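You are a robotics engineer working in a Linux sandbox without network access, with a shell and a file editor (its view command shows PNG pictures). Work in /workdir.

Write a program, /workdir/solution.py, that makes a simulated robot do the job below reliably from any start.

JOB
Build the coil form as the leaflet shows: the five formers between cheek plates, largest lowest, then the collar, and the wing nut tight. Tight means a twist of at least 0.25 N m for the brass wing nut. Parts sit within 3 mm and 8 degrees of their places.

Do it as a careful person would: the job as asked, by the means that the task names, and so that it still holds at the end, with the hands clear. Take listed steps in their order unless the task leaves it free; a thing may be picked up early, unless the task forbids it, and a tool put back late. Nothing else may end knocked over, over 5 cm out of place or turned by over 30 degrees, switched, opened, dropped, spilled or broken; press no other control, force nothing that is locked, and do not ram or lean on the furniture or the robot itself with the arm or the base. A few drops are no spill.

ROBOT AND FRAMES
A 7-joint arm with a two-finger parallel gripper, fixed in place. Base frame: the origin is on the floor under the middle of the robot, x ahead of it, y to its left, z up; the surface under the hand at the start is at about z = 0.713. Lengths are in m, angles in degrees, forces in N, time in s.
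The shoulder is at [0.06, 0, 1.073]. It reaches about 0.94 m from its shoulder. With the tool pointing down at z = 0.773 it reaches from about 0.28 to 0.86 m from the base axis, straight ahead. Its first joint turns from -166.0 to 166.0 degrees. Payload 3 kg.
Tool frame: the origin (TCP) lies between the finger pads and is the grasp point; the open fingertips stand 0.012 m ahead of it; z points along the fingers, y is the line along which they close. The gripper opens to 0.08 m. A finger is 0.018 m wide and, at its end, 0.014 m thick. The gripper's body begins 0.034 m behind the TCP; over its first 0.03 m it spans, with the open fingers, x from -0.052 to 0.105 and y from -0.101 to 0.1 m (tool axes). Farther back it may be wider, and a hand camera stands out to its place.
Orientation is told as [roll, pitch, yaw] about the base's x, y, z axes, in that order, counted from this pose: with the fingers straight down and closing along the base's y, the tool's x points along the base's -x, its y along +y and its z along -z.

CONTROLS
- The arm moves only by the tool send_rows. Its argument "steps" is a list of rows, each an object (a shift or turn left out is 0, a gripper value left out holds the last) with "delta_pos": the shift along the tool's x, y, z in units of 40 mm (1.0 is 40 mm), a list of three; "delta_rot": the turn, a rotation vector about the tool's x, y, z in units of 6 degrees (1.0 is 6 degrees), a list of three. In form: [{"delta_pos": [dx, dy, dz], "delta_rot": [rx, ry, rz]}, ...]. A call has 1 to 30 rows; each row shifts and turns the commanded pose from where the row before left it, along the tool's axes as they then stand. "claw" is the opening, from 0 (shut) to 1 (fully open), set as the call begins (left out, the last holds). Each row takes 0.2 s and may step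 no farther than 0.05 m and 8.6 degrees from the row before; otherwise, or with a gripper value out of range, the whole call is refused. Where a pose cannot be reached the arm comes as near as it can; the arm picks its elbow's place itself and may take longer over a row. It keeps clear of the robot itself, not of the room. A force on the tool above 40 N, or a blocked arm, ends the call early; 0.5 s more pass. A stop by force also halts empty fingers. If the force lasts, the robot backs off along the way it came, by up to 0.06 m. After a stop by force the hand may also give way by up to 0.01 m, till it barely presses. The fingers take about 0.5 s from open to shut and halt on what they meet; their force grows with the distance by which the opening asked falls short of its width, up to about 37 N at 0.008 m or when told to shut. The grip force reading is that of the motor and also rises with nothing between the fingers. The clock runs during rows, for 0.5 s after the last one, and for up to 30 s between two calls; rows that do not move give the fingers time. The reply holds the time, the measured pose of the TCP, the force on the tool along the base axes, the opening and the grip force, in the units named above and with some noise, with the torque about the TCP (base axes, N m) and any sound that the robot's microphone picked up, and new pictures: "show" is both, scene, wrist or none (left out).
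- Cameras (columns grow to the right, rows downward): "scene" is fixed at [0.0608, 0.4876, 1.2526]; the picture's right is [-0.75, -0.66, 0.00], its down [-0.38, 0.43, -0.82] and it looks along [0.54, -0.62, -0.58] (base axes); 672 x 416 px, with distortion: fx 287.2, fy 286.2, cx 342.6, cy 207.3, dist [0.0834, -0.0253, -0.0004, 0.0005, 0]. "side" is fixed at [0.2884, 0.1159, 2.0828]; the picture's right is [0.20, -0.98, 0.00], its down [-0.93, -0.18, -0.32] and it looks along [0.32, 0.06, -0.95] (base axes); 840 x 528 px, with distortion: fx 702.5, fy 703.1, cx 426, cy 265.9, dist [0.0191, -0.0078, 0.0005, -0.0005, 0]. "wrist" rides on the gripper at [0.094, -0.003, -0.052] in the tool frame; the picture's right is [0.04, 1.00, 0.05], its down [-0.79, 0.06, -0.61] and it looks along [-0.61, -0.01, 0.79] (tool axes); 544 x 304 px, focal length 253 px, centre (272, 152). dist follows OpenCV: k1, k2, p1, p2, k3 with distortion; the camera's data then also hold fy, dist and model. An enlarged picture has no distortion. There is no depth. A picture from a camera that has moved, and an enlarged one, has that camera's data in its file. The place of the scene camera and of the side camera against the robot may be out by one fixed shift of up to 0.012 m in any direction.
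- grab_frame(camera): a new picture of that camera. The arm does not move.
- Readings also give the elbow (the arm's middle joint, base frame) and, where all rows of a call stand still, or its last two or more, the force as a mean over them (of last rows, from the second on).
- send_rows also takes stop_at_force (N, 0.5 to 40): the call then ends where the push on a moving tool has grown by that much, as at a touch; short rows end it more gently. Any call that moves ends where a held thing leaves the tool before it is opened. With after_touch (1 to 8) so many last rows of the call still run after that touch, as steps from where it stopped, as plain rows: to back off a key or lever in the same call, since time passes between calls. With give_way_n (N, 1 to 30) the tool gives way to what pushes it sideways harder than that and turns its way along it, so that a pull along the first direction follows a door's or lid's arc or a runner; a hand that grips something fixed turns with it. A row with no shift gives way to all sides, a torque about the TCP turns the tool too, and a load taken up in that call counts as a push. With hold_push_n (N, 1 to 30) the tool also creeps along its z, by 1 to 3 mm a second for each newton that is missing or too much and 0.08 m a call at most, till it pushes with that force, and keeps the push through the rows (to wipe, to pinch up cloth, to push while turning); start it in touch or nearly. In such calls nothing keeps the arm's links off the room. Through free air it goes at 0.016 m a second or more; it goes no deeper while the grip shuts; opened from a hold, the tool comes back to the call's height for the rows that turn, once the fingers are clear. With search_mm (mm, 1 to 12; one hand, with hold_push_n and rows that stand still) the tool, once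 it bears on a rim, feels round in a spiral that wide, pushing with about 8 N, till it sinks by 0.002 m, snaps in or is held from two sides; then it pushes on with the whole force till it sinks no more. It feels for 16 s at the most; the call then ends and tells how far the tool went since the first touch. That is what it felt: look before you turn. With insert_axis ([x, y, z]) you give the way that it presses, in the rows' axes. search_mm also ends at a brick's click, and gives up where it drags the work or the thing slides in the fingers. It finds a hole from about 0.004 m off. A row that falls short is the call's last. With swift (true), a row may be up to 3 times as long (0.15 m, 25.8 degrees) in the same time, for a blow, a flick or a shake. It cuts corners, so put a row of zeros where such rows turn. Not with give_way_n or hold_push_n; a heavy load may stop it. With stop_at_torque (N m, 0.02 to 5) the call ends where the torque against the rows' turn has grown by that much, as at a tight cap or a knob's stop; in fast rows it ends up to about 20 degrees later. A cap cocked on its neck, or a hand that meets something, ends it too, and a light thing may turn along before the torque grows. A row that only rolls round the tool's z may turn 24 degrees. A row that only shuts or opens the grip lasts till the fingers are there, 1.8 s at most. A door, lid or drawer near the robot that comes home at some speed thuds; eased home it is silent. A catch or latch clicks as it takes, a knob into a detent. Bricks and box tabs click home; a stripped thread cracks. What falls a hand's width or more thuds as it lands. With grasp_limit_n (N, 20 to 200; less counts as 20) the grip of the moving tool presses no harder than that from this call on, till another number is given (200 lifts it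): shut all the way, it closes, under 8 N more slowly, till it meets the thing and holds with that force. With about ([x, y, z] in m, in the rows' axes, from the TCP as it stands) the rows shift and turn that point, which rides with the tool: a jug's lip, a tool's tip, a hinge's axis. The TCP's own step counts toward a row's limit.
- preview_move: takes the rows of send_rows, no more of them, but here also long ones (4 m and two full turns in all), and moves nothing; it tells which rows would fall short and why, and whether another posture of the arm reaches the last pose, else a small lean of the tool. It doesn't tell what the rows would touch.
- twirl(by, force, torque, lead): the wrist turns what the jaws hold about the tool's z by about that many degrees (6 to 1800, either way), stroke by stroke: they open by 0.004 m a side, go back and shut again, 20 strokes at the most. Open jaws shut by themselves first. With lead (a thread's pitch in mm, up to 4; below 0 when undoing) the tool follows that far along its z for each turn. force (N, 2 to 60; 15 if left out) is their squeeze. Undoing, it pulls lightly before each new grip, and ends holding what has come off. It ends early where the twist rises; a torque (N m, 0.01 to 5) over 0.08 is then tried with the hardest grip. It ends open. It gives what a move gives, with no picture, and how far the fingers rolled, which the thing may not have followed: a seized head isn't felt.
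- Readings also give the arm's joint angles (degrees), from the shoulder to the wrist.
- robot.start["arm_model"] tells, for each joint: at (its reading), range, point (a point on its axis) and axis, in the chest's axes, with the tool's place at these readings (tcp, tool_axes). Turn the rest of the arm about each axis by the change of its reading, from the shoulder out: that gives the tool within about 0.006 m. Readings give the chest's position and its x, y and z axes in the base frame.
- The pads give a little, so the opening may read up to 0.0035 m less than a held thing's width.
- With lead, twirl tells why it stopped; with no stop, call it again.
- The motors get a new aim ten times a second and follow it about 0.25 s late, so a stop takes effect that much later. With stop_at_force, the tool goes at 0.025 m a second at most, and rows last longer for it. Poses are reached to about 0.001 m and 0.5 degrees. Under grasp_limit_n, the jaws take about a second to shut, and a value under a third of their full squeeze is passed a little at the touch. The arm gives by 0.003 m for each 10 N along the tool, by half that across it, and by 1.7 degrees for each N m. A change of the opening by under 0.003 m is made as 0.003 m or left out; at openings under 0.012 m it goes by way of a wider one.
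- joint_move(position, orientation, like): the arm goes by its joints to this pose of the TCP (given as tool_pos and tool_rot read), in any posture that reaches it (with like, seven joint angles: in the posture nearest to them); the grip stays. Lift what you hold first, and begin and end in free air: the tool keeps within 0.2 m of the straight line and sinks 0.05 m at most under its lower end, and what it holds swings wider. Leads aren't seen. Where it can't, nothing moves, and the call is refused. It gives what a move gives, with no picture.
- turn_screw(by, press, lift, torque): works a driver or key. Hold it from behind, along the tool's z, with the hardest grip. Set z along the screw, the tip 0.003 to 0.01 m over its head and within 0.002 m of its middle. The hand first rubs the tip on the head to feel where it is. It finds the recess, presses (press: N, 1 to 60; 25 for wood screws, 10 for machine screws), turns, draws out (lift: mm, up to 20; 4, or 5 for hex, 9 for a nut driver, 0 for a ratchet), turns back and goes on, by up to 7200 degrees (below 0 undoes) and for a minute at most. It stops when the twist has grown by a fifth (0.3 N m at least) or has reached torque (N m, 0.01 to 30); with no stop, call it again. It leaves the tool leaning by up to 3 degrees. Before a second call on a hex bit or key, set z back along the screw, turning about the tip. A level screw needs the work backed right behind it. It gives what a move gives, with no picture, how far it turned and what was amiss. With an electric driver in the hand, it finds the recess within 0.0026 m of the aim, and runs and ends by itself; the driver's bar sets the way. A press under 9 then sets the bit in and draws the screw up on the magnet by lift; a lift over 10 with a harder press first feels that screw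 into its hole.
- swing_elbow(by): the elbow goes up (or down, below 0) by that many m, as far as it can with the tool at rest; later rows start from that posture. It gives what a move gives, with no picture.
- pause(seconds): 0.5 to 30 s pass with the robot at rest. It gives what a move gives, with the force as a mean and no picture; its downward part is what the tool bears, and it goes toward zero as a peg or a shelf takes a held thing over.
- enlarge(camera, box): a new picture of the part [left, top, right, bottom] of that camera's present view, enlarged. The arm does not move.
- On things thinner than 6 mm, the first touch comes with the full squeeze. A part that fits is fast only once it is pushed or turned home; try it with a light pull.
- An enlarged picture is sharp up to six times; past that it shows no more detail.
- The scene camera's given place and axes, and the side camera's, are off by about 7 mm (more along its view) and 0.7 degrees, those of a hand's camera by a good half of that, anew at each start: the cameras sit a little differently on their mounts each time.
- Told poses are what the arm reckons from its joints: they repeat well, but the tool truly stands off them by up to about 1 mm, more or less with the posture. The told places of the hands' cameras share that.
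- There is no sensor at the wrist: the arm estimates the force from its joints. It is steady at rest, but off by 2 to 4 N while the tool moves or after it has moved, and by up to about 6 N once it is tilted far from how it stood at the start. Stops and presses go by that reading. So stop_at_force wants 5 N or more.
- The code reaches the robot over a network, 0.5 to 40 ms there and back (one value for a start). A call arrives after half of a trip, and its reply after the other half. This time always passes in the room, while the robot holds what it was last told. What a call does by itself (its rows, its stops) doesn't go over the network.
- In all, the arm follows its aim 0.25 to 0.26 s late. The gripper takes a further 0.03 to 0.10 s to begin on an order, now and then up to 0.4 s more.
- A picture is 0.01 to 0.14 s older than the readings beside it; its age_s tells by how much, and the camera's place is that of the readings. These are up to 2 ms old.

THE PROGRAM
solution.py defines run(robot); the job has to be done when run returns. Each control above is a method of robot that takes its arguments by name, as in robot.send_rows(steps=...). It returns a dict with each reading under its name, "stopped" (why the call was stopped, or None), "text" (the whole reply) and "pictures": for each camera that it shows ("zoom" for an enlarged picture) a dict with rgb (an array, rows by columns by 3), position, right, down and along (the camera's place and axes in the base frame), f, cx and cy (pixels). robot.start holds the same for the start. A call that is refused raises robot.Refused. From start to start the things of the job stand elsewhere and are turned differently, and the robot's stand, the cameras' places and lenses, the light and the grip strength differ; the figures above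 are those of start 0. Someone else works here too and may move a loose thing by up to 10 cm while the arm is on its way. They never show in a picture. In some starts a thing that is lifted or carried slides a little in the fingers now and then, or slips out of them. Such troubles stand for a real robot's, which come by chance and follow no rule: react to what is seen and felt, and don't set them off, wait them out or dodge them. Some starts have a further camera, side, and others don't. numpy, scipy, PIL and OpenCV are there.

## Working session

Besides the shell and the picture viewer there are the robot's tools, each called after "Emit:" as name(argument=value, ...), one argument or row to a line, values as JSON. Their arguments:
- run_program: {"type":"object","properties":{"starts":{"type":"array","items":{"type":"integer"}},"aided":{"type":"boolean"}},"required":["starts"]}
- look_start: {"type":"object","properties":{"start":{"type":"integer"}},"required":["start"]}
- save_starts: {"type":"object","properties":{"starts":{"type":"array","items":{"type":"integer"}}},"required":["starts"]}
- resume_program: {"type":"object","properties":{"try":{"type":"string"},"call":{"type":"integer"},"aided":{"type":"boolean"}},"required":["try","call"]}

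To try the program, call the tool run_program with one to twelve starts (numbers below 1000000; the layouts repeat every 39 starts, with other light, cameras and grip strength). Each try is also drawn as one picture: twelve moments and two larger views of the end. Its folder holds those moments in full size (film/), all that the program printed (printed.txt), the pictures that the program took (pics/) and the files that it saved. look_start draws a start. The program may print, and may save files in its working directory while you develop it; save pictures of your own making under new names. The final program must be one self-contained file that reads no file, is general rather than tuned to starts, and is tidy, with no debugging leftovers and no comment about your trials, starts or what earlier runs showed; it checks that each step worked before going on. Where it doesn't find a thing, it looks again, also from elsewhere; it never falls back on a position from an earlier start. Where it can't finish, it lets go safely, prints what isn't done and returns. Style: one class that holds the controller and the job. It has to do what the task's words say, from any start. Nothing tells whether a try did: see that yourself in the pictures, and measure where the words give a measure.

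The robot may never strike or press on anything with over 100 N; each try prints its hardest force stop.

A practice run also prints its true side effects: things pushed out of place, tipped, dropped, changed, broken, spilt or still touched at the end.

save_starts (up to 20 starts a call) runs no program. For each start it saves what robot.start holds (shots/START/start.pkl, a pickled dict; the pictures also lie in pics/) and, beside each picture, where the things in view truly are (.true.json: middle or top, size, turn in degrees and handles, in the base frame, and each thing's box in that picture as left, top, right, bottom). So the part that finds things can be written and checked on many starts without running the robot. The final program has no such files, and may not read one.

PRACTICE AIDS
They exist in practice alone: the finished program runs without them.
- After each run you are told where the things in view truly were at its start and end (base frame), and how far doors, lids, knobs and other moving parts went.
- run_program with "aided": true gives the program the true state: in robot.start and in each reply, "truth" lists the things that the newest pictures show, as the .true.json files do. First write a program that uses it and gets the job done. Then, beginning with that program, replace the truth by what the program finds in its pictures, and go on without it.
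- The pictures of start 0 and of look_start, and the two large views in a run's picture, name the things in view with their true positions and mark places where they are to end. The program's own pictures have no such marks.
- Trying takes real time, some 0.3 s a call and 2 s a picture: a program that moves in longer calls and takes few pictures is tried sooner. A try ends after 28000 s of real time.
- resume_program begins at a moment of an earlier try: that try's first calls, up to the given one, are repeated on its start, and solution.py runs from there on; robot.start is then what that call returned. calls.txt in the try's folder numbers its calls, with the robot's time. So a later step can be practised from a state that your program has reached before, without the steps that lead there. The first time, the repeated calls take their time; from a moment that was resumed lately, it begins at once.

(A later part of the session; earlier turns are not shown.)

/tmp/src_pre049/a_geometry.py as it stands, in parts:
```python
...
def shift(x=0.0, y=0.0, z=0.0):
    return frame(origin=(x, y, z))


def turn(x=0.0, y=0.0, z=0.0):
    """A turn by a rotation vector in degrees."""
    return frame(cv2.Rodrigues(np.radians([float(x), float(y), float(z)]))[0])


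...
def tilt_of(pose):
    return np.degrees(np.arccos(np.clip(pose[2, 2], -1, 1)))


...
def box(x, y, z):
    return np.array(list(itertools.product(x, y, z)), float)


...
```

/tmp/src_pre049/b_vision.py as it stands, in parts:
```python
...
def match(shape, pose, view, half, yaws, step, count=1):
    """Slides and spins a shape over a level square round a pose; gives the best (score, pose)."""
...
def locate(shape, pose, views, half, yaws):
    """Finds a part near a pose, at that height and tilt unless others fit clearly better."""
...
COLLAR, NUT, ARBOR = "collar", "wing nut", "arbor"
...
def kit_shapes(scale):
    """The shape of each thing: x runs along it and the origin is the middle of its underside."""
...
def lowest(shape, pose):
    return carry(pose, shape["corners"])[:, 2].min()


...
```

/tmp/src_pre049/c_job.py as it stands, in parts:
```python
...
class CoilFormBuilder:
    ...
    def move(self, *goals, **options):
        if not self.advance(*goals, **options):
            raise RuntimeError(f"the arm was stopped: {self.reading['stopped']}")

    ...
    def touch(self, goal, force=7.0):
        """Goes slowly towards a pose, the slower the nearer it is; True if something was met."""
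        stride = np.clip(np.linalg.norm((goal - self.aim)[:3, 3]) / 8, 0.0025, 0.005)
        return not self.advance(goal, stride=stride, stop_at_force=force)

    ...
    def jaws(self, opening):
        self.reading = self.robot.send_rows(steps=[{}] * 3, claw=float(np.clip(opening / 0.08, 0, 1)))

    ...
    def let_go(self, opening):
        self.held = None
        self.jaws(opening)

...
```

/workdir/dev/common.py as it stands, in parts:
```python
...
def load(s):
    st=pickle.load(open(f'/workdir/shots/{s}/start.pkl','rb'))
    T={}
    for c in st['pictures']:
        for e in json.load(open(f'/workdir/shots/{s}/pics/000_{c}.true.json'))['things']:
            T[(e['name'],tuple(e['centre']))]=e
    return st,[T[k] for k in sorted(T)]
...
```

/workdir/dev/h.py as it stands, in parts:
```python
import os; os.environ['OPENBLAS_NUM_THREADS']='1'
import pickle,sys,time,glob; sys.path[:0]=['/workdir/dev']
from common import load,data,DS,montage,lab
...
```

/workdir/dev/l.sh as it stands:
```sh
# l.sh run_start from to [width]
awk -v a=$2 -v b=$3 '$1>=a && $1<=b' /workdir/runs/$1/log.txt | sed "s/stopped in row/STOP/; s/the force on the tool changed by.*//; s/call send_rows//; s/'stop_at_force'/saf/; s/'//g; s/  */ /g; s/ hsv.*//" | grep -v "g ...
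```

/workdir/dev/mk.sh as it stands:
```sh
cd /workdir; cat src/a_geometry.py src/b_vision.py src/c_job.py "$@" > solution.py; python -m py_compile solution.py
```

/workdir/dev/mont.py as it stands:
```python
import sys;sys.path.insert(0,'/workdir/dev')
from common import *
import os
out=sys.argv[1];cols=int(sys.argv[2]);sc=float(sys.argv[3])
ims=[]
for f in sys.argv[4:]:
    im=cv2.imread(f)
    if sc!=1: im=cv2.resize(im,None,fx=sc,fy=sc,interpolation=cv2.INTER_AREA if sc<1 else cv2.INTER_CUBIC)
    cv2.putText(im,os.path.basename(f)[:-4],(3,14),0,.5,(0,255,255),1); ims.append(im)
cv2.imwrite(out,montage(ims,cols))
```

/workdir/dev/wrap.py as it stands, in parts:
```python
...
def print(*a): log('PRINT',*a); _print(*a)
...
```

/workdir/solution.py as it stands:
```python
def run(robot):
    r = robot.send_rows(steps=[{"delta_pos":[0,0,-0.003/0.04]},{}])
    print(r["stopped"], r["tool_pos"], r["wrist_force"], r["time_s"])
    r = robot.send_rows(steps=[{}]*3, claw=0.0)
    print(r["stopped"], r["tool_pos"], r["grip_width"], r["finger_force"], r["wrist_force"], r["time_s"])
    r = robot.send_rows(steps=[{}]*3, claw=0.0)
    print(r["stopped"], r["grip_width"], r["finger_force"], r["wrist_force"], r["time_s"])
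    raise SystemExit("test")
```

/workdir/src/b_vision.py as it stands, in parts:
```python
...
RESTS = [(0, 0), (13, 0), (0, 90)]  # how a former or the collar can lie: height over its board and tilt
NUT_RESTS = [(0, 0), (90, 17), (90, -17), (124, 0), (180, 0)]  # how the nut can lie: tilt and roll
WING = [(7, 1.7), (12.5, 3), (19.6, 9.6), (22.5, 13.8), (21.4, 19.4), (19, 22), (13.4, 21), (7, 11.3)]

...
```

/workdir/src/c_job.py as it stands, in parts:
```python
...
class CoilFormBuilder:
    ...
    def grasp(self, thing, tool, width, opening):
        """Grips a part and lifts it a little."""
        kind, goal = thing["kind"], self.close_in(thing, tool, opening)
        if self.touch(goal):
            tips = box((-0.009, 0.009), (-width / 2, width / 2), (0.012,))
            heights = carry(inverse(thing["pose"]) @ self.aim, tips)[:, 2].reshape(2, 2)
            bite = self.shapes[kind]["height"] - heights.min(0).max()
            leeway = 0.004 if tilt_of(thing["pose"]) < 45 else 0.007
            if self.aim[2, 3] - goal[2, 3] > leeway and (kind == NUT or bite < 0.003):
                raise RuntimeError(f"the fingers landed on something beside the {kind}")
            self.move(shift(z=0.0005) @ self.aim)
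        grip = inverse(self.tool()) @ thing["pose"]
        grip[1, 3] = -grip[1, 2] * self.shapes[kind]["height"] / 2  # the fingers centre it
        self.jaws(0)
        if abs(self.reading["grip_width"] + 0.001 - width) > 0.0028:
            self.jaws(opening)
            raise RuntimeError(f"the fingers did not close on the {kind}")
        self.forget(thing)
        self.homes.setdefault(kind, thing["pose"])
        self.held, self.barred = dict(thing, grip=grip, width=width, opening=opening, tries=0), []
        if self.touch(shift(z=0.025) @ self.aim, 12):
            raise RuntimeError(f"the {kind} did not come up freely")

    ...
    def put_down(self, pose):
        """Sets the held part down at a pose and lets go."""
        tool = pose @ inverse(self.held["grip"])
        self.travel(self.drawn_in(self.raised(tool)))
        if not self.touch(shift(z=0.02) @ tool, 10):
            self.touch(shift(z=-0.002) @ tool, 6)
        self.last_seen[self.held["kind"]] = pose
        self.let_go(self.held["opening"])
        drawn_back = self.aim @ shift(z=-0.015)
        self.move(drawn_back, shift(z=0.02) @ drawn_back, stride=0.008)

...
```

```bash
cd /workdir && cat > /tmp/e1.py <<'E'
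import sys; sys.path.insert(0,'/workdir/dev'); from ed import *
rep('c','''        if self.touch(goal):
            tips = box((-0.009, 0.009), (-width / 2, width / 2), (0.012,))''','''        lying = tilt_of(thing["pose"]) > 45
        if self.touch(goal) or lying:
            tips = box((-0.009, 0.009), (-width / 2, width / 2), (0.012,))''')
rep('c','''            leeway = 0.004 if tilt_of(thing["pose"]) < 45 else 0.007
            if self.aim[2, 3] - goal[2, 3] > leeway and (kind == NUT or bite < 0.003):
                raise RuntimeError(f"the fingers landed on something beside the {kind}")
            self.move(shift(z=0.0005) @ self.aim)''','''            if self.aim[2, 3] - goal[2, 3] > (0.007 if lying else 0.004) and (kind == NUT or bite < 0.003):
                raise RuntimeError(f"the fingers landed on something beside the {kind}")
            # Fingertips that scrape along the board as they close give it a hard knock.
            self.move(shift(z=(self.tool() - self.aim)[2, 3] + 0.001) @ self.aim)''')
rep('c','''        if not self.touch(shift(z=0.02) @ tool, 10):
            self.touch(shift(z=-0.002) @ tool, 6)
        self.last_seen[self.held["kind"]] = pose
        self.let_go(self.held["opening"])
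''','''        landed = self.touch(shift(z=0.02) @ tool, 10)
        part, self.held = self.held, None  # from here on it may turn in the fingers as it likes
        self.last_seen[part["kind"]] = pose
        if not landed:
            self.touch(shift(z=-0.002) @ tool, 6)
        self.jaws(part["opening"])
''')
E
python /tmp/e1.py && sh dev/mk.sh && cat dev/h.py | head -30; ls runs/049_start364/ov/*.pkl | wc -l
cat > /tmp/t.py <<'E'
import sys,pickle,glob,time; sys.path.insert(0,'/workdir')
from solution import *
np.set_printoptions(suppress=True,precision=1)
n=0
for f in sorted(glob.glob('/workdir/runs/049_start364/ov/[12]*.pkl'))[::9]:
    kind,pose,p,views,scale,tool=pickle.load(open(f,'rb'))
    if kind!='wing': continue
    v=views[0]; v['image']=cv2.GaussianBlur(np.asarray(v['rgb'],np.float32),(0,0),.7)
    sh=kit_shapes(scale)[NUT]; out=[]
    for tilt,roll in [(90,12),(90,-12),(124,0),(150,0),(180,0)]:
        r=turn(x=tilt)@turn(z=roll); r=shift(*pose[:2,3],0.7155)@shift(z=-lowest(sh,r))@r
        s,q=match(sh,r,v,0.02,range(0,360,10),0.001,1)[0]
        s2,q2=locate(sh,q,[v],0.008,range(-9,10,3))
        out.append('%d/%d: %.2f>%.2f t%.0f'%(tilt,roll,s,s2,tilt_of(q2)))
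    print(f[-7:],' | '.join(out))
E
python /tmp/t.py
```

```text
import os; os.environ['OPENBLAS_NUM_THREADS']='1'
import pickle,sys,time,glob; sys.path[:0]=['/workdir/dev']
from common import load,data,DS,montage,lab
exec(''.join(open('/workdir/src/%s.py'%n).read() for n in('a_geometry','b_vision','c_job')))
np.set_printoptions(suppress=True,linewidth=200,precision=1)
def P(p): return None if p is None else '%s y%.1f t%.1f'%(p[:3,3]*1e3,yaw_of(p),tilt_of(p))
def state(path):
    b=CoilFormBuilder.__new__(CoilFormBuilder); b.__dict__.update(pickle.load(open(path,'rb'))); b.shapes=kit_shapes(b.scale); b.lens=make_view(b.lens); b.__dict__.setdefault('overview',dict(b.lens,image=0*b.lens['image'][...,0])); return b
def draw(view,shape,pose,im=None,col=(255,0,255)):
    im=view['rgb'][...,::-1].copy() if im is None else im; Q,T=seen_edges(shape,pose,view['camera'][:3,3],view['covers'])
    for u in project(view,carry(pose,Q)):
        if abs(u).max()<5000: cv2.circle(im,tuple(int(a*16) for a in u),10,col,-1,cv2.LINE_AA,4)
    return im
def fitcase(path):
    kind,p0,p,views,scale,tool=pickle.load(open(path,'rb'))
    views=[dict(v,image=make_view(v)['image']) for v in views]
    kind=[k for k in kit_shapes(scale) if k.startswith(kind)][0]
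    return kind,p0,p,views,scale,tool
S=np.array([.06,0,1.073])
import json
def pic(path):
    j=json.load(open(path[:-4]+'.json')); j=j.get('camera',j) if isinstance(j.get('camera'),dict) else j
    return make_view(dict(j,rgb=cv2.imread(path)[...,::-1].copy()))
140
101.pkl 90/12: 0.53>0.56 t90 | 90/-12: 0.41>0.40 t85 | 124/0: 0.49>0.53 t110 | 150/0: 0.51>0.85 t145 | 180/0: 0.42>0.60 t163
119.pkl 90/12: 0.40>0.46 t90 | 90/-12: 0.33>0.33 t90 | 124/0: 0.40>0.39 t124 | 150/0: 0.57>0.85 t144 | 180/0: 0.45>0.53 t165
135.pkl 90/12: 0.40>0.46 t90 | 90/-12: 0.32>0.32 t90 | 124/0: 0.40>0.46 t123 | 150/0: 0.57>0.85 t144 | 180/0: 0.45>0.50 t166
153.pkl 90/12: 0.54>0.62 t90 | 90/-12: 0.36>0.39 t82 | 124/0: 0.48>0.47 t112 | 150/0: 0.51>0.83 t145 | 180/0: 0.41>0.33 t180
167.pkl 90/12: 0.41>0.47 t90 | 90/-12: 0.32>0.30 t90 | 124/0: 0.40>0.45 t125 | 150/0: 0.57>0.85 t144 | 180/0: 0.45>0.53 t163
180.pkl 90/12: 0.55>0.63 t90 | 90/-12: 0.36>0.38 t81 | 124/0: 0.48>0.40 t124 | 150/0: 0.50>0.84 t145 | 180/0: 0.41>0.57 t163
194.pkl 90/12: 0.54>0.61 t90 | 90/-12: 0.36>0.37 t82 | 124/0: 0.49>0.47 t112 | 150/0: 0.51>0.83 t145 | 180/0: 0.41>0.58 t162
205.pkl 90/12: 0.54>0.60 t90 | 90/-12: 0.37>0.35 t90 | 124/0: 0.49>0.46 t112 | 150/0: 0.53>0.83 t145 | 180/0: 0.41>0.57 t160
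217.pkl 90/12: 0.53>0.61 t90 | 90/-12: 0.37>0.35 t90 | 124/0: 0.49>0.47 t112 | 150/0: 0.53>0.84 t145 | 180/0: 0.42>0.58 t162
227.pkl 90/12: 0.40>0.52 t92 | 90/-12: 0.32>0.29 t90 | 124/0: 0.40>0.44 t126 | 150/0: 0.57>0.84 t143 | 180/0: 0.46>0.53 t165
```

```bash
cd /workdir && python dev/mont.py /tmp/m.png 2 1 runs/049_start364/ov/104_sift_wing.jpg runs/049_start364/ov/236_sift_wing.jpg
```

```text
(no output)
```

View /tmp/m.png

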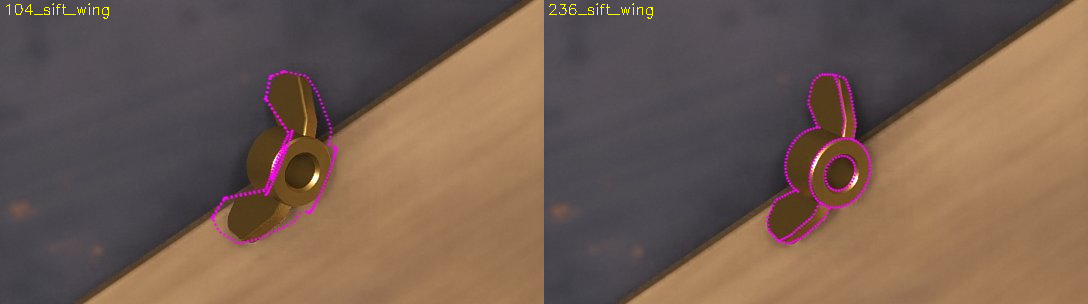

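```bash
cd /workdir && cat > /tmp/e1.py <<'E'
import sys; sys.path.insert(0,'/workdir/dev'); from ed import *
rep('b','''NUT_RESTS = [(0, 0), (90, 17), (90, -17), (124, 0), (180, 0)]  # how the nut can lie: tilt and roll
''','''NUT_RESTS = [  # how the nut can lie, on a level or across a board's rim: tilt and roll
    (0, 0), (60, 0), (90, 12), (90, -12), (124, 0), (150, 0), (180, 0)]
''')
E
python /tmp/e1.py && sh dev/mk.sh && cat dev/xdrop.py; grep WOUND runs/049_start376/log.txt | cut -c1-160; grep WOUND runs/049_start365/log.txt | cut -c1-160; sh dev/l.sh 049_start383 505 545 170; awk 'length>110' solution.py | wc -l; awk '{print length}' solution.py | sort -n | tail -1
```

```text
class Dev(Dev):
    dropped=None
    def check_arbor(s,stance):
        if s.dropped is None: s.dropped=set(); s.rng=np.random.default_rng(int(abs(s.arbor[0,3])*1e7))
        if s.held and len(s.stack) not in s.dropped:
            s.dropped.add(len(s.stack))
            if s.rng.random()<(0.5 if s.held['kind']==PLATE else 1):
                st=sorted([s.drawn_in(s.raised(s.arbor@stance@shift(y=y))) for y in (.08,-.08)],key=lambda p:apart(p,s.aim))
                g=[s.aim,s.raised(s.aim),s.raised(st[0])]; rows=[r for a,b in zip(g,g[1:]) for r in s.rows(a,b,.035,8)]
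                k=s.rng.integers(0,len(rows)-1)
                for i in range(0,k,30): s.reading=s.robot.send_rows(steps=rows[i:min(k,i+30)])
                s.reading=s.robot.send_rows(steps=rows[k:k+2],claw=1.0); s.aim=s.tool(); s.jaws(0)
                log('DROP',s.held['kind'],k,len(rows),P(s.aim)); raise RuntimeError('DROPPED '+s.held['kind'])
        super().check_arbor(stance)
195 235   WOUND [18.6, 51.9, -14.9, 92.4, 101.1, 20.9, 72.0] [ 0.6 93.1 13.  71. ]
197 237   WOUND [18.9, 55.7, -15.2, 89.9, 105.2, 21.0, 69.3] [ 0.6 97.5 12.7 67. ]
198 238   WOUND [18.9, 55.7, -15.2, 89.9, 105.1, 21.0, 69.3] [ 0.6 97.5 12.7 67. ]
199 239   WOUND [18.9, 55.7, -15.2, 89.9, 105.1, 21.0, 69.3] [ 0.6 97.5 12.7 67. ]
200 240   WOUND [18.9, 55.8, -15.2, 89.8, 105.3, 21.0, 69.2] [ 0.6 97.5 12.7 67. ]
201 242   WOUND [18.4, 58.1, -14.7, 88.0, 107.1, 20.9, 67.5] [  0.7 109.6 -23.  -97. ]
203 246   WOUND [18.7, 54.7, -14.9, 90.5, 104.2, 20.7, 69.9] [ 0.6 97.5 12.6 67. ]
128 129   WOUND [41.9, 51.1, 1.8, 89.7, 100.8, 3.5, 73.1] [   0.6   73.1  -15.1 -125. ]
505 648 fit 108 confirm wing 0.81 d [-1.1 0.9 -0. ] [ 0. -0. -0.1] share 1.00
505 648 survey [629.6 17.8] missing {}
506 648 fit 109 confirm wing 0.81 d [ 0.1 0. -0. ] [ 0. 0. -0.3] share 1.00
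508 650 fit 110 confirm wing 0.82 d [-0.5 0.5 -0. ] [-0. 0. 0.9] share 1.00
508 650 grasp wing nut [628. 19.2 720.3] y39.2 t90.0 tool [ 0.7 2.2 15.4] y73.0 t102.0 open 13.0 fall 0 [479.8 43.4 9.7 -77. ]
510 660 {saf: 12} [616.9 10.5 766.4] F [0.5, 0.2, 1.1] Tz -0.03 w 0.0596 q7 -59.2 
511 660 fit 111 confirm wing 0.78 d [ 0.5 -0.3 -0.1] [ 3.8 2.6 -0.6] share 1.00
512 662 {saf: 12} [617.2 9.8 739.7] F [1.1, 0.3, 0.6] Tz -0.05 w 0.0596 q7 -62.1 
517 668 {saf: 7.0} [617.1 8.8 727.9] F [0.5, -0.1, 1.8] Tz -0.09 w 0.0596 q7 -62.5 STOP 8: 
519 671 {claw: 0.0} [617.6 8.7 734.6] F [-2.2, -1.0, 13.1] Tz 0.1 w 0.0174 q7 -62.2 
520 673 PRINT Trying again: the fingers did not close on the wing nut.
522 676 ADD 12 wing nut real 715 cpu 47
525 679 fit 112 confirm wing 0.17 d [1.5 6.6 0. ] [ 0. -0. -15.2] 
534 679 nutc 7 6.5s [[626. 5.8 710.6] y108.8 t0.0, [628.1 -66.6 725.4] y58.8 t82.6, [621.8 5.7 734.1] y-50.6 t180.0, [621.1 4. 721.5] y-62.7 t130.1]
535 679 fit 113 sift wing 0.74 d [ 0. -0. 0.] [-0. -0. 0.] share 1.00
535 679 survey [628.5 18.9] missing {}
537 688 survey [626. 5.8] missing {}
538 688 fit 114 confirm wing 0.72 d [-0.2 -0.1 0. ] [ 0. -0. -0.] share 1.00
540 690 fit 115 confirm wing 0.74 d [-0.1 0.1 0. ] [-0. 0. -0.1] share 1.00
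540 690 grasp wing nut [625.7 5.8 710.6] y108.6 t0.0 tool [ 0. 0. 14.5] y-180.0 t180.0 open 12.0 fall 0 [498.2 1.2 20.6 71. ]
542 700 {saf: 12} [625.8 6.2 770.3] F [-0.4, -0.5, 1.1] Tz 0.2 w 0.031 q7 66.8 
543 700 fit 116 confirm wing 0.75 d [ 0.2 -0.2 -0.3] [-0. 0. 0.] share 1.00
544 702 {saf: 12} [626.3 5.8 744.1] F [-0.5, 0.1, 0.9] Tz -0.06 w 0.031 q7 66.4 
10
117
```

```bash
cd /workdir && sh dev/mk.sh dev/wrap.py dev/xdrop.py
```

```text
(no output)
```

Emit:
run_program(
  starts=[401,405,409,413,417,421,425,428],
  aided=true,
)

```text
start 401: the program ran to its end; ended at 2143 s after 1389 calls; force stops 3, the hardest at 40 N; side effects: none; picture: runs/054_start401/film.png
truly, at the start (base frame, m): former arbor middle [0.498, 0.455, 0.793], turned 62.0 degrees; brown cheek plate middle [0.194, 0.631, 0.733], turned 156.0 degrees; red coil former middle [0.636, 0.273, 0.729], turned 126.0 degrees; brown cheek plate middle [0.268, 0.589, 0.733], turned -29.0 degrees; yellow coil former middle [0.769, 0.318, 0.729], turned -88.0 degrees; brown cheek plate middle [0.34, 0.547, 0.733], turned 155.0 degrees; green coil former middle [0.631, 0.377, 0.729], turned 97.0 degrees; brown cheek plate middle [0.261, 0.739, 0.733], turned 161.0 degrees; blue coil former middle [0.682, 0.2, 0.729], turned 40.0 degrees; brown cheek plate middle [0.332, 0.7, 0.733], turned 161.0 degrees; white coil former middle [0.574, 0.291, 0.729], turned 142.0 degrees; brown cheek plate middle [0.401, 0.661, 0.733], turned 164.0 degrees; clamp collar middle [0.564, 0.202, 0.727], turned 2.0 degrees; brass wing nut middle [0.631, 0.189, 0.733], turned -71.0 degrees; cheek board middle [0.298, 0.645, 0.721], turned -29.0 degrees
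truly, at the end (base frame, m): former arbor middle [0.498, 0.455, 0.793], turned 62.0 degrees; brown cheek plate middle [0.498, 0.455, 0.748], turned 61.0 degrees; red coil former middle [0.498, 0.455, 0.758], turned -119.0 degrees; brown cheek plate middle [0.498, 0.455, 0.788], turned -119.0 degrees; yellow coil former middle [0.498, 0.454, 0.778], turned 61.0 degrees; brown cheek plate middle [0.498, 0.455, 0.768], turned 61.0 degrees; green coil former middle [0.498, 0.454, 0.799], turned 61.0 degrees; brown cheek plate middle [0.498, 0.455, 0.809], turned -119.0 degrees; blue coil former middle [0.498, 0.454, 0.819], turned 61.0 degrees; brown cheek plate middle [0.498, 0.454, 0.849], turned -119.0 degrees; white coil former middle [0.498, 0.455, 0.839], turned -119.0 degrees; brown cheek plate middle [0.497, 0.455, 0.829], turned -119.0 degrees; clamp collar middle [0.498, 0.455, 0.858], turned 61.0 degrees; brass wing nut middle [0.498, 0.455, 0.876], turned -143.0 degrees; former board middle [0.66, 0.279, 0.717], turned -37.0 degrees; cheek board middle [0.298, 0.645, 0.721], turned -29.0 degrees
Trying again: the red former is not where it was.
Trying again: DROPPED red former.
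Trying again: DROPPED yellow former.
Trying again: DROPPED green former.
Trying again: DROPPED blue former.
Trying again: DROPPED white former.
Trying again: DROPPED collar.
Trying again: DROPPED wing nut.
Trying again: the wing nut is not where it was.
Trying again: the fingers did not close on the wing nut.
Trying again: the arm was stopped: stopped in row 2: the force on the tool passed its limit at 40 N (the readings are from after the stop); the commanded pose is now the measured one.
Trying again: the arm was stopped: stopped in row 2: the force on the tool passed its limit at 40 N (the readings are from after the stop); the commanded pose is now the measured one.
Trying again: the wing nut is not where it was.
Trying again: the wing nut cannot be gripped as it lies.
Trying again: the wing nut slipped.
The coil form is built and the wing nut is tight.

start 405: the program ran to its end; ended at 1888 s after 1319 calls; force stops 0; side effects: none; picture: runs/054_start405/film.png
truly, at the start (base frame, m): former arbor middle [0.496, 0.498, 0.772], turned -161.0 degrees; brown cheek plate middle [0.199, 0.674, 0.723], turned 137.0 degrees; red coil former middle [0.611, 0.261, 0.718], turned 119.0 degrees; brown cheek plate middle [0.259, 0.607, 0.723], turned 163.0 degrees; yellow coil former middle [0.757, 0.275, 0.718], turned -99.0 degrees; brown cheek plate middle [0.318, 0.547, 0.723], turned 126.0 degrees; green coil former middle [0.664, 0.391, 0.718], turned 124.0 degrees; brown cheek plate middle [0.314, 0.775, 0.723], turned -66.0 degrees; blue coil former middle [0.636, 0.211, 0.718], turned 142.0 degrees; brown cheek plate middle [0.37, 0.712, 0.723], turned 133.0 degrees; white coil former middle [0.601, 0.336, 0.718], turned 174.0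 degrees; brown cheek plate middle [0.424, 0.64, 0.723], turned 135.0 degrees; clamp collar middle [0.555, 0.286, 0.717], turned 174.0 degrees; brass wing nut middle [0.581, 0.2, 0.72], turned -140.0 degrees; former board middle [0.659, 0.3, 0.707], turned -56.0 degrees
truly, at the end (base frame, m): former arbor middle [0.496, 0.498, 0.772], turned -161.0 degrees; brown cheek plate middle [0.497, 0.499, 0.768], turned -161.0 degrees; red coil former middle [0.496, 0.498, 0.741], turned -162.0 degrees; brown cheek plate middle [0.497, 0.498, 0.75], turned -160.0 degrees; yellow coil former middle [0.497, 0.498, 0.759], turned -161.0 degrees; brown cheek plate middle [0.497, 0.498, 0.733], turned -160.0 degrees; green coil former middle [0.496, 0.498, 0.776], turned 19.0 degrees; brown cheek plate middle [0.496, 0.498, 0.785], turned -161.0 degrees; blue coil former middle [0.497, 0.499, 0.794], turned -161.0 degrees; brown cheek plate middle [0.497, 0.498, 0.82], turned 19.0 degrees; white coil former middle [0.496, 0.498, 0.811], turned 19.0 degrees; brown cheek plate middle [0.497, 0.498, 0.803], turned -161.0 degrees; clamp collar middle [0.497, 0.498, 0.828], turned 13.0 degrees; brass wing nut middle [0.496, 0.498, 0.843], turned -59.0 degrees; former board middle [0.659, 0.3, 0.707], turned -56.0 degrees; cheek board middle [0.311, 0.663, 0.712], turned -48.0 degrees
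Trying again: DROPPED cheek plate.
Trying again: DROPPED red former.
Trying again: the red former is not where it was.
Trying again: the red former is not where it was.
Trying again: the fingers landed on something beside the red former.
Trying again: the red former did not go over the post.
Trying again: DROPPED cheek plate.
Trying again: DROPPED yellow former.
Trying again: DROPPED green former.
Trying again: DROPPED blue former.
Trying again: the cheek plate slipped.
Trying again: the fingers landed on something beside the cheek plate.
Trying again: the cheek plate slipped.
Trying again: DROPPED white former.
Trying again: DROPPED collar.
Trying again: the wing nut slipped.
Trying again: the fingers landed on something beside the wing nut.
Trying again: the fingers landed on something beside the wing nut.
Trying again: the wing nut is not where it was.
Trying again: DROPPED wing nut.
The coil form is built and the wing nut is tight.

start 409: the program ran to its end; ended at 1402 s after 1019 calls; force stops 0; side effects: none; picture: runs/054_start409/film.png
truly, at the start (base frame, m): former arbor middle [0.425, 0.489, 0.782], turned 141.0 degrees; brown cheek plate middle [0.129, 0.646, 0.732], turned 132.0 degrees; red coil former middle [0.616, 0.276, 0.726], turned -26.0 degrees; brown cheek plate middle [0.201, 0.596, 0.732], turned 146.0 degrees; yellow coil former middle [0.738, 0.356, 0.726], turned 38.0 degrees; brown cheek plate middle [0.275, 0.542, 0.732], turned -49.0 degrees; green coil former middle [0.616, 0.396, 0.726], turned -91.0 degrees; brown cheek plate middle [0.204, 0.761, 0.732], turned -53.0 degrees; blue coil former middle [0.707, 0.218, 0.726], turned -21.0 degrees; brown cheek plate middle [0.278, 0.708, 0.732],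 turned -37.0 degrees; white coil former middle [0.544, 0.33, 0.726], turned 166.0 degrees; brown cheek plate middle [0.351, 0.653, 0.732], turned -33.0 degrees; clamp collar middle [0.554, 0.211, 0.725], turned -118.0 degrees; brass wing nut middle [0.592, 0.191, 0.728], turned 44.0 degrees; former board middle [0.639, 0.301, 0.715], turned -27.0 degrees
truly, at the end (base frame, m): former arbor middle [0.425, 0.489, 0.782], turned 141.0 degrees; brown cheek plate middle [0.425, 0.489, 0.778], turned 141.0 degrees; red coil former middle [0.425, 0.489, 0.751], turned -39.0 degrees; brown cheek plate middle [0.426, 0.489, 0.741], turned 141.0 degrees; yellow coil former middle [0.425, 0.489, 0.769], turned 141.0 degrees; brown cheek plate middle [0.426, 0.489, 0.796], turned -39.0 degrees; green coil former middle [0.425, 0.489, 0.787], turned 141.0 degrees; brown cheek plate middle [0.425, 0.489, 0.76], turned 141.0 degrees; blue coil former middle [0.426, 0.489, 0.805], turned -39.0 degrees; brown cheek plate middle [0.426, 0.489, 0.814], turned 141.0 degrees; white coil former middle [0.425, 0.489, 0.823], turned 140.0 degrees; brown cheek plate middle [0.425, 0.489, 0.832], turned 140.0 degrees; clamp collar middle [0.425, 0.49, 0.84], turned -46.0 degrees; brass wing nut middle [0.425, 0.489, 0.855], turned -125.0 degrees; cheek board middle [0.236, 0.65, 0.72], turned -35.0 degrees; former board middle [0.639, 0.301, 0.715], turned -27.0 degrees
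Trying again: DROPPED cheek plate.
Trying again: DROPPED red former.
Trying again: DROPPED cheek plate.
Trying again: DROPPED yellow former.
Trying again: DROPPED green former.
Trying again: DROPPED blue former.
Trying again: DROPPED white former.
Trying again: DROPPED collar.
Trying again: DROPPED wing nut.
The coil form is built and the wing nut is tight.

start 413: the program ran to its end; ended at 1171 s after 1042 calls; force stops 0; side effects: none; picture: runs/054_start413/film.png
truly, at the start (base frame, m): former arbor middle [0.533, 0.577, 0.777], turned -118.0 degrees; brown cheek plate middle [0.205, 0.723, 0.722], turned 135.0 degrees; red coil former middle [0.763, 0.353, 0.718], turned 112.0 degrees; brown cheek plate middle [0.254, 0.655, 0.722], turned -49.0 degrees; yellow coil former middle [0.653, 0.355, 0.718], turned -148.0 degrees; brown cheek plate middle [0.312, 0.589, 0.722], turned 98.0 degrees; green coil former middle [0.691, 0.455, 0.718], turned 128.0 degrees; brown cheek plate middle [0.318, 0.808, 0.722], turned 121.0 degrees; blue coil former middle [0.685, 0.273, 0.718], turned 149.0 degrees; brown cheek plate middle [0.374, 0.744, 0.722], turned -47.0 degrees; white coil former middle [0.575, 0.391, 0.718], turned -34.0 degrees; brown cheek plate middle [0.423, 0.683, 0.722], turned 125.0 degrees; clamp collar middle [0.525, 0.317, 0.717], turned -115.0 degrees; brass wing nut middle [0.609, 0.243, 0.722], turned 161.0 degrees
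truly, at the end (base frame, m): former arbor middle [0.533, 0.577, 0.777], turned -118.0 degrees; brown cheek plate middle [0.533, 0.577, 0.772], turned -118.0 degrees; red coil former middle [0.533, 0.577, 0.744], turned -118.0 degrees; brown cheek plate middle [0.533, 0.578, 0.754], turned 63.0 degrees; yellow coil former middle [0.533, 0.577, 0.763], turned 63.0 degrees; brown cheek plate middle [0.533, 0.577, 0.734], turned -118.0 degrees; green coil former middle [0.533, 0.577, 0.782], turned 63.0 degrees; brown cheek plate middle [0.534, 0.577, 0.791], turned 63.0 degrees; blue coil former middle [0.533, 0.577, 0.801], turned -118.0 degrees; brown cheek plate middle [0.534, 0.577, 0.811], turned -118.0 degrees; white coil former middle [0.533, 0.577, 0.82], turned -117.0 degrees; brown cheek plate middle [0.515, 0.685, 0.717], turned -154.0 degrees; clamp collar middle [0.525, 0.317, 0.717], turned -115.0 degrees; brass wing nut middle [0.609, 0.243, 0.722], turned 161.0 degrees; cheek board middle [0.314, 0.694, 0.711], turned -51.0 degrees
Trying again: DROPPED cheek plate.
Trying again: DROPPED red former.
Trying again: DROPPED yellow former.
Trying again: DROPPED green former.
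Trying again: DROPPED cheek plate.
Trying again: DROPPED blue former.
Trying again: DROPPED white former.
Trying again: DROPPED cheek plate.
Trying again: the cheek plate was not found.
Trying again: the cheek plate cannot be gripped as it lies.
Trying again: the cheek plate cannot be gripped as it lies.
Trying again: the cheek plate cannot be gripped as it lies.
Trying again: the cheek plate cannot be gripped as it lies.
Trying again: the cheek plate cannot be gripped as it lies.
Trying again: the cheek plate cannot be gripped as it lies.
Trying again: the cheek plate cannot be gripped as it lies.
Trying again: the cheek plate cannot be gripped as it lies.
Trying again: the cheek plate cannot be gripped as it lies.
Trying again: the cheek plate cannot be gripped as it lies.
Trying again: the cheek plate cannot be gripped as it lies.
Trying again: the cheek plate cannot be gripped as it lies.
Trying again: the cheek plate cannot be gripped as it lies.
Trying again: the cheek plate cannot be gripped as it lies.
Trying again: the cheek plate cannot be gripped as it lies.
Stopped, as the cheek plate cannot be gripped as it lies. Not done: fit the cheek plate, fit the collar, fit the wing nut, tighten the wing nut.

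start 417: the program ran to its end; ended at 2896 s after 1969 calls; force stops 4, the hardest at 48 N; side effects: none; picture: runs/054_start417/film.png
truly, at the start (base frame, m): former arbor middle [0.307, 0.467, 0.777], turned -171.0 degrees; brown cheek plate middle [0.018, 0.6, 0.725], turned 157.0 degrees; red coil former middle [0.473, 0.263, 0.721], turned -4.0 degrees; brown cheek plate middle [0.097, 0.575, 0.725], turned 161.0 degrees; yellow coil former middle [0.581, 0.322, 0.721], turned -111.0 degrees; brown cheek plate middle [0.181, 0.55, 0.725], turned 157.0 degrees; green coil former middle [0.502, 0.382, 0.721], turned 17.0 degrees; brown cheek plate middle [0.066, 0.726, 0.725], turned -38.0 degrees; blue coil former middle [0.539, 0.208, 0.721], turned -153.0 degrees; brown cheek plate middle [0.14, 0.697, 0.725], turned -39.0 degrees; white coil former middle [0.401, 0.266, 0.721], turned -156.0 degrees; brown cheek plate middle [0.222, 0.682, 0.725], turned -19.0 degrees; clamp collar middle [0.373, 0.23, 0.719], turned -62.0 degrees; brass wing nut middle [0.453, 0.158, 0.724], turned 109.0 degrees; cheek board middle [0.12, 0.637, 0.714], turned -17.0 degrees; coil form leaflet middle [0.564, 0.697, 0.833], turned -42.0 degrees
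truly, at the end (base frame, m): former arbor middle [0.307, 0.467, 0.777], turned -171.0 degrees; brown cheek plate middle [0.307, 0.467, 0.737], turned -171.0 degrees; red coil former middle [0.306, 0.467, 0.746], turned 9.0 degrees; brown cheek plate middle [0.307, 0.467, 0.755], turned -171.0 degrees; yellow coil former middle [0.307, 0.467, 0.764], turned 10.0 degrees; brown cheek plate middle [0.307, 0.467, 0.809], turned -171.0 degrees; green coil former middle [0.306, 0.467, 0.782], turned 9.0 degrees; brown cheek plate middle [0.307, 0.467, 0.773], turned -171.0 degrees; blue coil former middle [0.307, 0.467, 0.8], turned -171.0 degrees; brown cheek plate middle [0.307, 0.467, 0.791], turned -171.0 degrees; white coil former middle [0.307, 0.467, 0.818], turned 8.0 degrees; brown cheek plate middle [0.306, 0.467, 0.827], turned -172.0 degrees; clamp collar middle [0.307, 0.467, 0.834], turned -17.0 degrees; brass wing nut middle [0.307, 0.467, 0.85], turned -61.0 degrees; former board middle [0.495, 0.283, 0.71], turned -35.0 degrees; cheek board middle [0.12, 0.637, 0.714], turned -17.0 degrees
Trying again: DROPPED red former.
Trying again: DROPPED yellow former.
Trying again: DROPPED green former.
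Trying again: DROPPED blue former.
Trying again: DROPPED white former.
Trying again: DROPPED cheek plate.
Trying again: DROPPED collar.
Trying again: the wing nut is not where it was.
Trying again: DROPPED wing nut.
Trying again: the wing nut cannot be gripped as it lies.
Trying again: the fingers landed on something beside the wing nut.
Trying again: the fingers landed on something beside the wing nut.
Trying again: the fingers landed on something beside the wing nut.
Trying again: the fingers landed on something beside the wing nut.
Trying again: the wing nut cannot be gripped as it lies.
Trying again: the fingers landed on something beside the wing nut.
Trying again: the wing nut cannot be gripped as it lies.
Trying again: the wing nut cannot be gripped as it lies.
Trying again: the fingers did not close on the wing nut.
Trying again: the fingers did not close on the wing nut.
The coil form is built and the wing nut is tight.

start 421: the program ran to its end; ended at 1582 s after 1098 calls; force stops 0; side effects: none; picture: runs/054_start421/film.png
truly, at the start (base frame, m): former arbor middle [0.449, 0.472, 0.771], turned 131.0 degrees; brown cheek plate middle [0.11, 0.672, 0.722], turned 162.0 degrees; red coil former middle [0.743, 0.258, 0.718], turned -6.0 degrees; brown cheek plate middle [0.17, 0.608, 0.722], turned 140.0 degrees; yellow coil former middle [0.58, 0.253, 0.718], turned -110.0 degrees; brown cheek plate middle [0.216, 0.546, 0.722], turned -40.0 degrees; green coil former middle [0.623, 0.41, 0.718], turned 137.0 degrees; brown cheek plate middle [0.218, 0.763, 0.722], turned 119.0 degrees; blue coil former middle [0.628, 0.166, 0.718], turned -19.0 degrees; brown cheek plate middle [0.265, 0.695, 0.722], turned 108.0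 degrees; white coil former middle [0.527, 0.327, 0.718], turned -45.0 degrees; brown cheek plate middle [0.326, 0.634, 0.722], turned 128.0 degrees; clamp collar middle [0.485, 0.24, 0.716], turned -121.0 degrees; brass wing nut middle [0.566, 0.202, 0.72], turned -26.0 degrees; former board middle [0.618, 0.267, 0.707], turned -47.0 degrees
truly, at the end (base frame, m): former arbor middle [0.449, 0.472, 0.771], turned 131.0 degrees; brown cheek plate middle [0.45, 0.472, 0.767], turned 130.0 degrees; red coil former middle [0.449, 0.472, 0.741], turned 131.0 degrees; brown cheek plate middle [0.45, 0.471, 0.732], turned 131.0 degrees; yellow coil former middle [0.449, 0.471, 0.759], turned -49.0 degrees; brown cheek plate middle [0.449, 0.472, 0.785], turned -48.0 degrees; green coil former middle [0.449, 0.472, 0.776], turned 131.0 degrees; brown cheek plate middle [0.45, 0.472, 0.75], turned -48.0 degrees; brown cheek plate middle [0.449, 0.471, 0.802], turned -49.0 degrees; white coil former middle [0.449, 0.471, 0.811], turned -49.0 degrees; brown cheek plate middle [0.449, 0.472, 0.82], turned 131.0 degrees; clamp collar middle [0.449, 0.471, 0.827], turned -110.0 degrees; brass wing nut middle [0.449, 0.472, 0.842], turned -168.0 degrees; former board middle [0.618, 0.267, 0.707], turned -47.0 degrees; coil form leaflet middle [0.717, 0.617, 0.826], turned -50.0 degrees; cheek board middle [0.213, 0.655, 0.711], turned -51.0 degrees
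Trying again: DROPPED red former.
Trying again: DROPPED yellow former.
Trying again: DROPPED green former.
Trying again: DROPPED cheek plate.
Trying again: DROPPED blue former.
Trying again: DROPPED cheek plate.
Trying again: DROPPED white former.
Trying again: DROPPED collar.
Trying again: DROPPED wing nut.
Trying again: the fingers did not close on the wing nut.
The coil form is built and the wing nut is tight.

start 425: the program ran to its end; ended at 1624 s after 1193 calls; force stops 0; side effects: none; picture: runs/054_start425/film.png
truly, at the start (base frame, m): former arbor middle [0.512, 0.505, 0.775], turned 31.0 degrees; brown cheek plate middle [0.227, 0.664, 0.726], turned 138.0 degrees; red coil former middle [0.669, 0.269, 0.721], turned 108.0 degrees; brown cheek plate middle [0.281, 0.603, 0.726], turned -33.0 degrees; yellow coil former middle [0.799, 0.301, 0.721], turned 51.0 degrees; brown cheek plate middle [0.347, 0.539, 0.726], turned 139.0 degrees; green coil former middle [0.693, 0.402, 0.721], turned -72.0 degrees; brown cheek plate middle [0.327, 0.765, 0.726], turned -62.0 degrees; blue coil former middle [0.688, 0.194, 0.721], turned -174.0 degrees; brown cheek plate middle [0.383, 0.709, 0.726], turned 132.0 degrees; white coil former middle [0.634, 0.318, 0.721], turned 100.0 degrees; brown cheek plate middle [0.447, 0.649, 0.726], turned 118.0 degrees; clamp collar middle [0.582, 0.258, 0.72], turned -5.0 degrees; brass wing nut middle [0.621, 0.224, 0.725], turned 100.0 degrees; former board middle [0.692, 0.289, 0.71], turned -55.0 degrees
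truly, at the end (base frame, m): former arbor middle [0.439, 0.453, 0.775], turned 31.0 degrees; brown cheek plate middle [0.439, 0.454, 0.788], turned -149.0 degrees; red coil former middle [0.439, 0.454, 0.745], turned -148.0 degrees; brown cheek plate middle [0.439, 0.454, 0.771], turned 31.0 degrees; yellow coil former middle [0.439, 0.454, 0.762], turned 31.0 degrees; brown cheek plate middle [0.439, 0.454, 0.753], turned -147.0 degrees; green coil former middle [0.439, 0.454, 0.78], turned -149.0 degrees; brown cheek plate middle [0.439, 0.454, 0.736], turned -149.0 degrees; blue coil former middle [0.44, 0.453, 0.797], turned -149.0 degrees; brown cheek plate middle [0.439, 0.454, 0.824], turned 31.0 degrees; white coil former middle [0.439, 0.454, 0.815], turned -149.0 degrees; brown cheek plate middle [0.439, 0.454, 0.806], turned 31.0 degrees; clamp collar middle [0.44, 0.454, 0.831], turned -25.0 degrees; brass wing nut middle [0.439, 0.453, 0.846], turned 92.0 degrees; cheek board middle [0.334, 0.654, 0.715], turned -44.0 degrees; former board middle [0.693, 0.289, 0.71], turned -55.0 degrees
Trying again: the arbor was lost from view while it was being measured.
Trying again: DROPPED cheek plate.
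Trying again: DROPPED red former.
Trying again: DROPPED cheek plate.
Trying again: DROPPED yellow former.
Trying again: DROPPED cheek plate.
Trying again: DROPPED green former.
Trying again: DROPPED blue former.
Trying again: DROPPED cheek plate.
Trying again: the cheek plate slipped.
Trying again: the fingers landed on something beside the cheek plate.
Trying again: DROPPED white former.
Trying again: the fingers landed on something beside the cheek plate.
Trying again: DROPPED cheek plate.
Trying again: DROPPED collar.
Trying again: DROPPED wing nut.
Trying again: the wing nut slipped.
The coil form is built and the wing nut is tight.

start 428: the program ran to its end; ended at 2154 s after 1484 calls; force stops 2, the hardest at 40 N; side effects: none; picture: runs/054_start428/film.png
truly, at the start (base frame, m): former arbor middle [0.538, 0.544, 0.789], turned 138.0 degrees; brown cheek plate middle [0.205, 0.721, 0.733], turned -81.0 degrees; red coil former middle [0.827, 0.319, 0.728], turned -170.0 degrees; brown cheek plate middle [0.24, 0.647, 0.733], turned 95.0 degrees; yellow coil former middle [0.72, 0.292, 0.728], turned 110.0 degrees; brown cheek plate middle [0.283, 0.57, 0.733], turned -65.0 degrees; green coil former middle [0.683, 0.398, 0.728], turned -38.0 degrees; brown cheek plate middle [0.321, 0.784, 0.733], turned 117.0 degrees; blue coil former middle [0.767, 0.227, 0.728], turned -75.0 degrees; brown cheek plate middle [0.354, 0.702, 0.733], turned 117.0 degrees; white coil former middle [0.647, 0.276, 0.728], turned -176.0 degrees; brown cheek plate middle [0.398, 0.627, 0.733], turned 125.0 degrees; clamp collar middle [0.639, 0.206, 0.726], turned -39.0 degrees; brass wing nut middle [0.691, 0.165, 0.732], turned -23.0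 degrees; former board middle [0.735, 0.286, 0.716], turned -31.0 degrees
truly, at the end (base frame, m): former arbor middle [0.538, 0.544, 0.789], turned 138.0 degrees; brown cheek plate middle [0.538, 0.544, 0.804], turned -43.0 degrees; red coil former middle [0.539, 0.544, 0.755], turned -43.0 degrees; brown cheek plate middle [0.538, 0.544, 0.843], turned -44.0 degrees; yellow coil former middle [0.538, 0.544, 0.775], turned 138.0 degrees; brown cheek plate middle [0.538, 0.544, 0.785], turned 137.0 degrees; green coil former middle [0.538, 0.544, 0.794], turned -42.0 degrees; brown cheek plate middle [0.538, 0.544, 0.824], turned 137.0 degrees; blue coil former middle [0.538, 0.544, 0.814], turned 136.0 degrees; brown cheek plate middle [0.539, 0.544, 0.745], turned 137.0 degrees; white coil former middle [0.538, 0.544, 0.833], turned -44.0 degrees; brown cheek plate middle [0.538, 0.544, 0.765], turned 136.0 degrees; clamp collar middle [0.538, 0.544, 0.852], turned -81.0 degrees; brass wing nut middle [0.538, 0.544, 0.869], turned 54.0 degrees; cheek board middle [0.289, 0.675, 0.721], turned -64.0 degrees; coil form leaflet middle [0.799, 0.707, 0.836], turned -43.0 degrees
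Trying again: DROPPED red former.
Trying again: DROPPED cheek plate.
Trying again: DROPPED yellow former.
Trying again: DROPPED cheek plate.
Trying again: DROPPED green former.
Trying again: DROPPED cheek plate.
Trying again: DROPPED blue former.
Trying again: the blue former slipped.
Trying again: DROPPED cheek plate.
Trying again: DROPPED white former.
Trying again: DROPPED cheek plate.
Trying again: DROPPED collar.
Trying again: DROPPED wing nut.
Trying again: the wing nut slipped.
Trying again: the fingers landed on something beside the wing nut.
Trying again: the fingers did not close on the wing nut.
The coil form is built and the wing nut is tight.
```

```bash
cd /workdir && grep -i "leant\|limit at\|crack" runs/054_*/log.txt | grep -v PRINT | sed 's/runs.054_start//; s/(the readings.*//; s/call send_rows//' | cut -c1-220; grep -c "leaning\|topple" runs/054_*/log.txt | tr '\n' ' '; n=$(grep "DROP cheek" runs/054_start413/log.txt | tail -1 | cut -d' ' -f1); sh dev/l.sh 054_start413 $n $((n+95)) 170 | grep -v "sift.* 0\.[0-4]"
```

```text
401/log.txt:831 1146    {} [608.7 285.2 734.2] F [0.8, 1.2, 2.1] Tz 0.19 w 0.0609 q7 -13.1 stopped in row 2: the force on the tool passed its limit at 40 N 
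401/log.txt:924 1330    {} [629.5 296.8 734.4] F [-0.5, -0.3, 1.7] Tz 0.11 w 0.0609 q7 -31.4 stopped in row 2: the force on the tool passed its limit at 40 N 
401/log.txt:1147 1715    {'stop_at_force': 7.0} [634.8 300.  733.6] F [1.0, -0.4, 3.1] Tz -0.25 w 0.0606 q7 -43.7 stopped in row 9: the force on the tool passed its limit at 40 N 
417/log.txt:1048 1443    {'stop_at_force': 7.0} [353.2 321.2 727.8] F [-1.5, 0.3, 0.9] Tz 0.01 w 0.0551 q7 0.6 stopped in row 5: the force on the tool passed its limit at 40 N 
417/log.txt:1189 1651    {'stop_at_force': 7.0} [314.6 294.2 727.7] F [0.2, -0.3, 1.3] Tz 0.07 w 0.0558 q7 -3.1 stopped in row 6: the force on the tool passed its limit at 40 N 
417/log.txt:1346 1895    {'stop_at_force': 25} [337.1 308.2 736.9] F [0.8, -1.6, 2.2] Tz -0.16 w 0.0037 q7 -12.6 stopped in row 20: the force on the tool passed its limit at 40 N 
417/log.txt:1380 1932    {} [327.3 298.4 727. ] F [0.3, 0.0, 1.8] Tz -0.05 w 0.0551 q7 6.9 stopped in row 1: the force on the tool passed its limit at 48 N 
428/log.txt:1276 1782    {'stop_at_force': 7.0} [727.7 310.9 735.2] F [1.3, 0.3, 1.9] Tz 0.07 w 0.0589 q7 57.5 stopped in row 9: the force on the tool passed its limit at 40 N 
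428/log.txt:1330 1861    {'stop_at_force': 7.0} [723.3 333.2 734.6] F [1.9, -0.1, 1.1] Tz -0.03 w 0.0589 q7 -87.6 stopped in row 9: the force on the tool passed its limit at 40 N 
runs/054_start401/log.txt:0 runs/054_start405/log.txt:3 runs/054_start409/log.txt:1 runs/054_start413/log.txt:17 runs/054_start417/log.txt:3 runs/054_start421/log.txt:2 runs/054_start425/log.txt:1 runs/054_start428/log.txt:5 752 962 {claw: 0.0} [515.5 647.5 889.5] F [-1.5, 0.9, 0.1] Tz -0.08 w 0.0 q7 -87.6 
752 962 DROP cheek plate 9 12 [515.5 647.7 889.8] y159.8 t160.2
752 962 PRINT Trying again: DROPPED cheek plate.
754 963 {claw: 0.0} [515.5 647.5 889.6] F [-1.5, 0.7, 0.1] Tz -0.07 w 0.0 q7 -87.6 
755 964 ADD 10 cheek plate real 1109 cpu 105
761 970 fit 167 check_arbor arbor 0.74 d [-0.4 -0.5 0. ] [-0. 0. 0.5] 
762 970 fit 168 accept cheek 0.00 d [0. 0. 0.] [ 0. 0. -0.] 
763 970 fit 169 trace_part cheek 0.39 d [-3.7 -8.9 -0.6] [ 0. -0. -0.2] 
764 970 fit 170 trace_part cheek 0.00 d [0. 0. 0.] [ 0. 0. -0.] 
767 974 fit 171 sift cheek 0.53 d [0. 4.2 0. ] [ 0. 0. -9.] share 1.00
770 974 fit 174 sift cheek 0.55 d [ 2.7 6.8 -11.8] [ 0. 0. -2.7] share 1.00
770 974 survey [515.5 647.5] missing {cheek plate: 1}
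776 976 fit 178 sift cheek 0.72 d [ 3.2 9.2 -12. ] [-3.1 9.4 3.9] share 1.00
776 976 survey [490.6 714.4] missing {cheek plate: 1}
782 980 survey [676.2 562.2] missing {cheek plate: 1}
787 984 fit 185 sift cheek 0.55 d [-1.3 0.7 0. ] [-0. -0. -1.5] share 1.00
788 984 survey [338.4 528.8] missing {cheek plate: 1}
794 988 fit 190 sift cheek 0.89 d [-3.5 -0.8 -1.6] [ 0. -0. 2.2] share 1.00
794 988 survey [524. 376.6] missing {cheek plate: 1}
800 993 survey [305. 866.6] missing {cheek plate: 1}
804 996 fit 196 sift cheek 0.52 d [-0.7 -0.5 0. ] [-0. 0. 3.6] share 1.00
806 996 fit 198 sift cheek 0.51 d [0.6 1.4 0. ] [-0. 0. 3.6] share 1.00
806 996 survey [152.8 681. ] missing {cheek plate: 1}
812 1002 survey [861.8 410.1] missing {cheek plate: 1}
818 1005 survey [709.6 224.5] missing {cheek plate: 1}
823 1010 fit 209 sift cheek 0.65 d [ 2.8 11.4 -14.6] [-5.6 -2.3 -5. ] share 1.00
824 1010 survey [515.5 647.5] missing {cheek plate: 1}
830 1013 fit 214 sift cheek 0.75 d [ 3.2 7.1 -8.7] [-4.2 11.3 4.3] share 1.00
830 1013 survey [490.6 714.4] missing {cheek plate: 1}
836 1016 survey [676.2 562.2] missing {cheek plate: 1}
842 1020 survey [338.4 528.8] missing {cheek plate: 1}
847 1024 fit 225 sift cheek 0.52 d [-0.3 3.5 -0. ] [ 0. -0. -3.] share 0.93
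```

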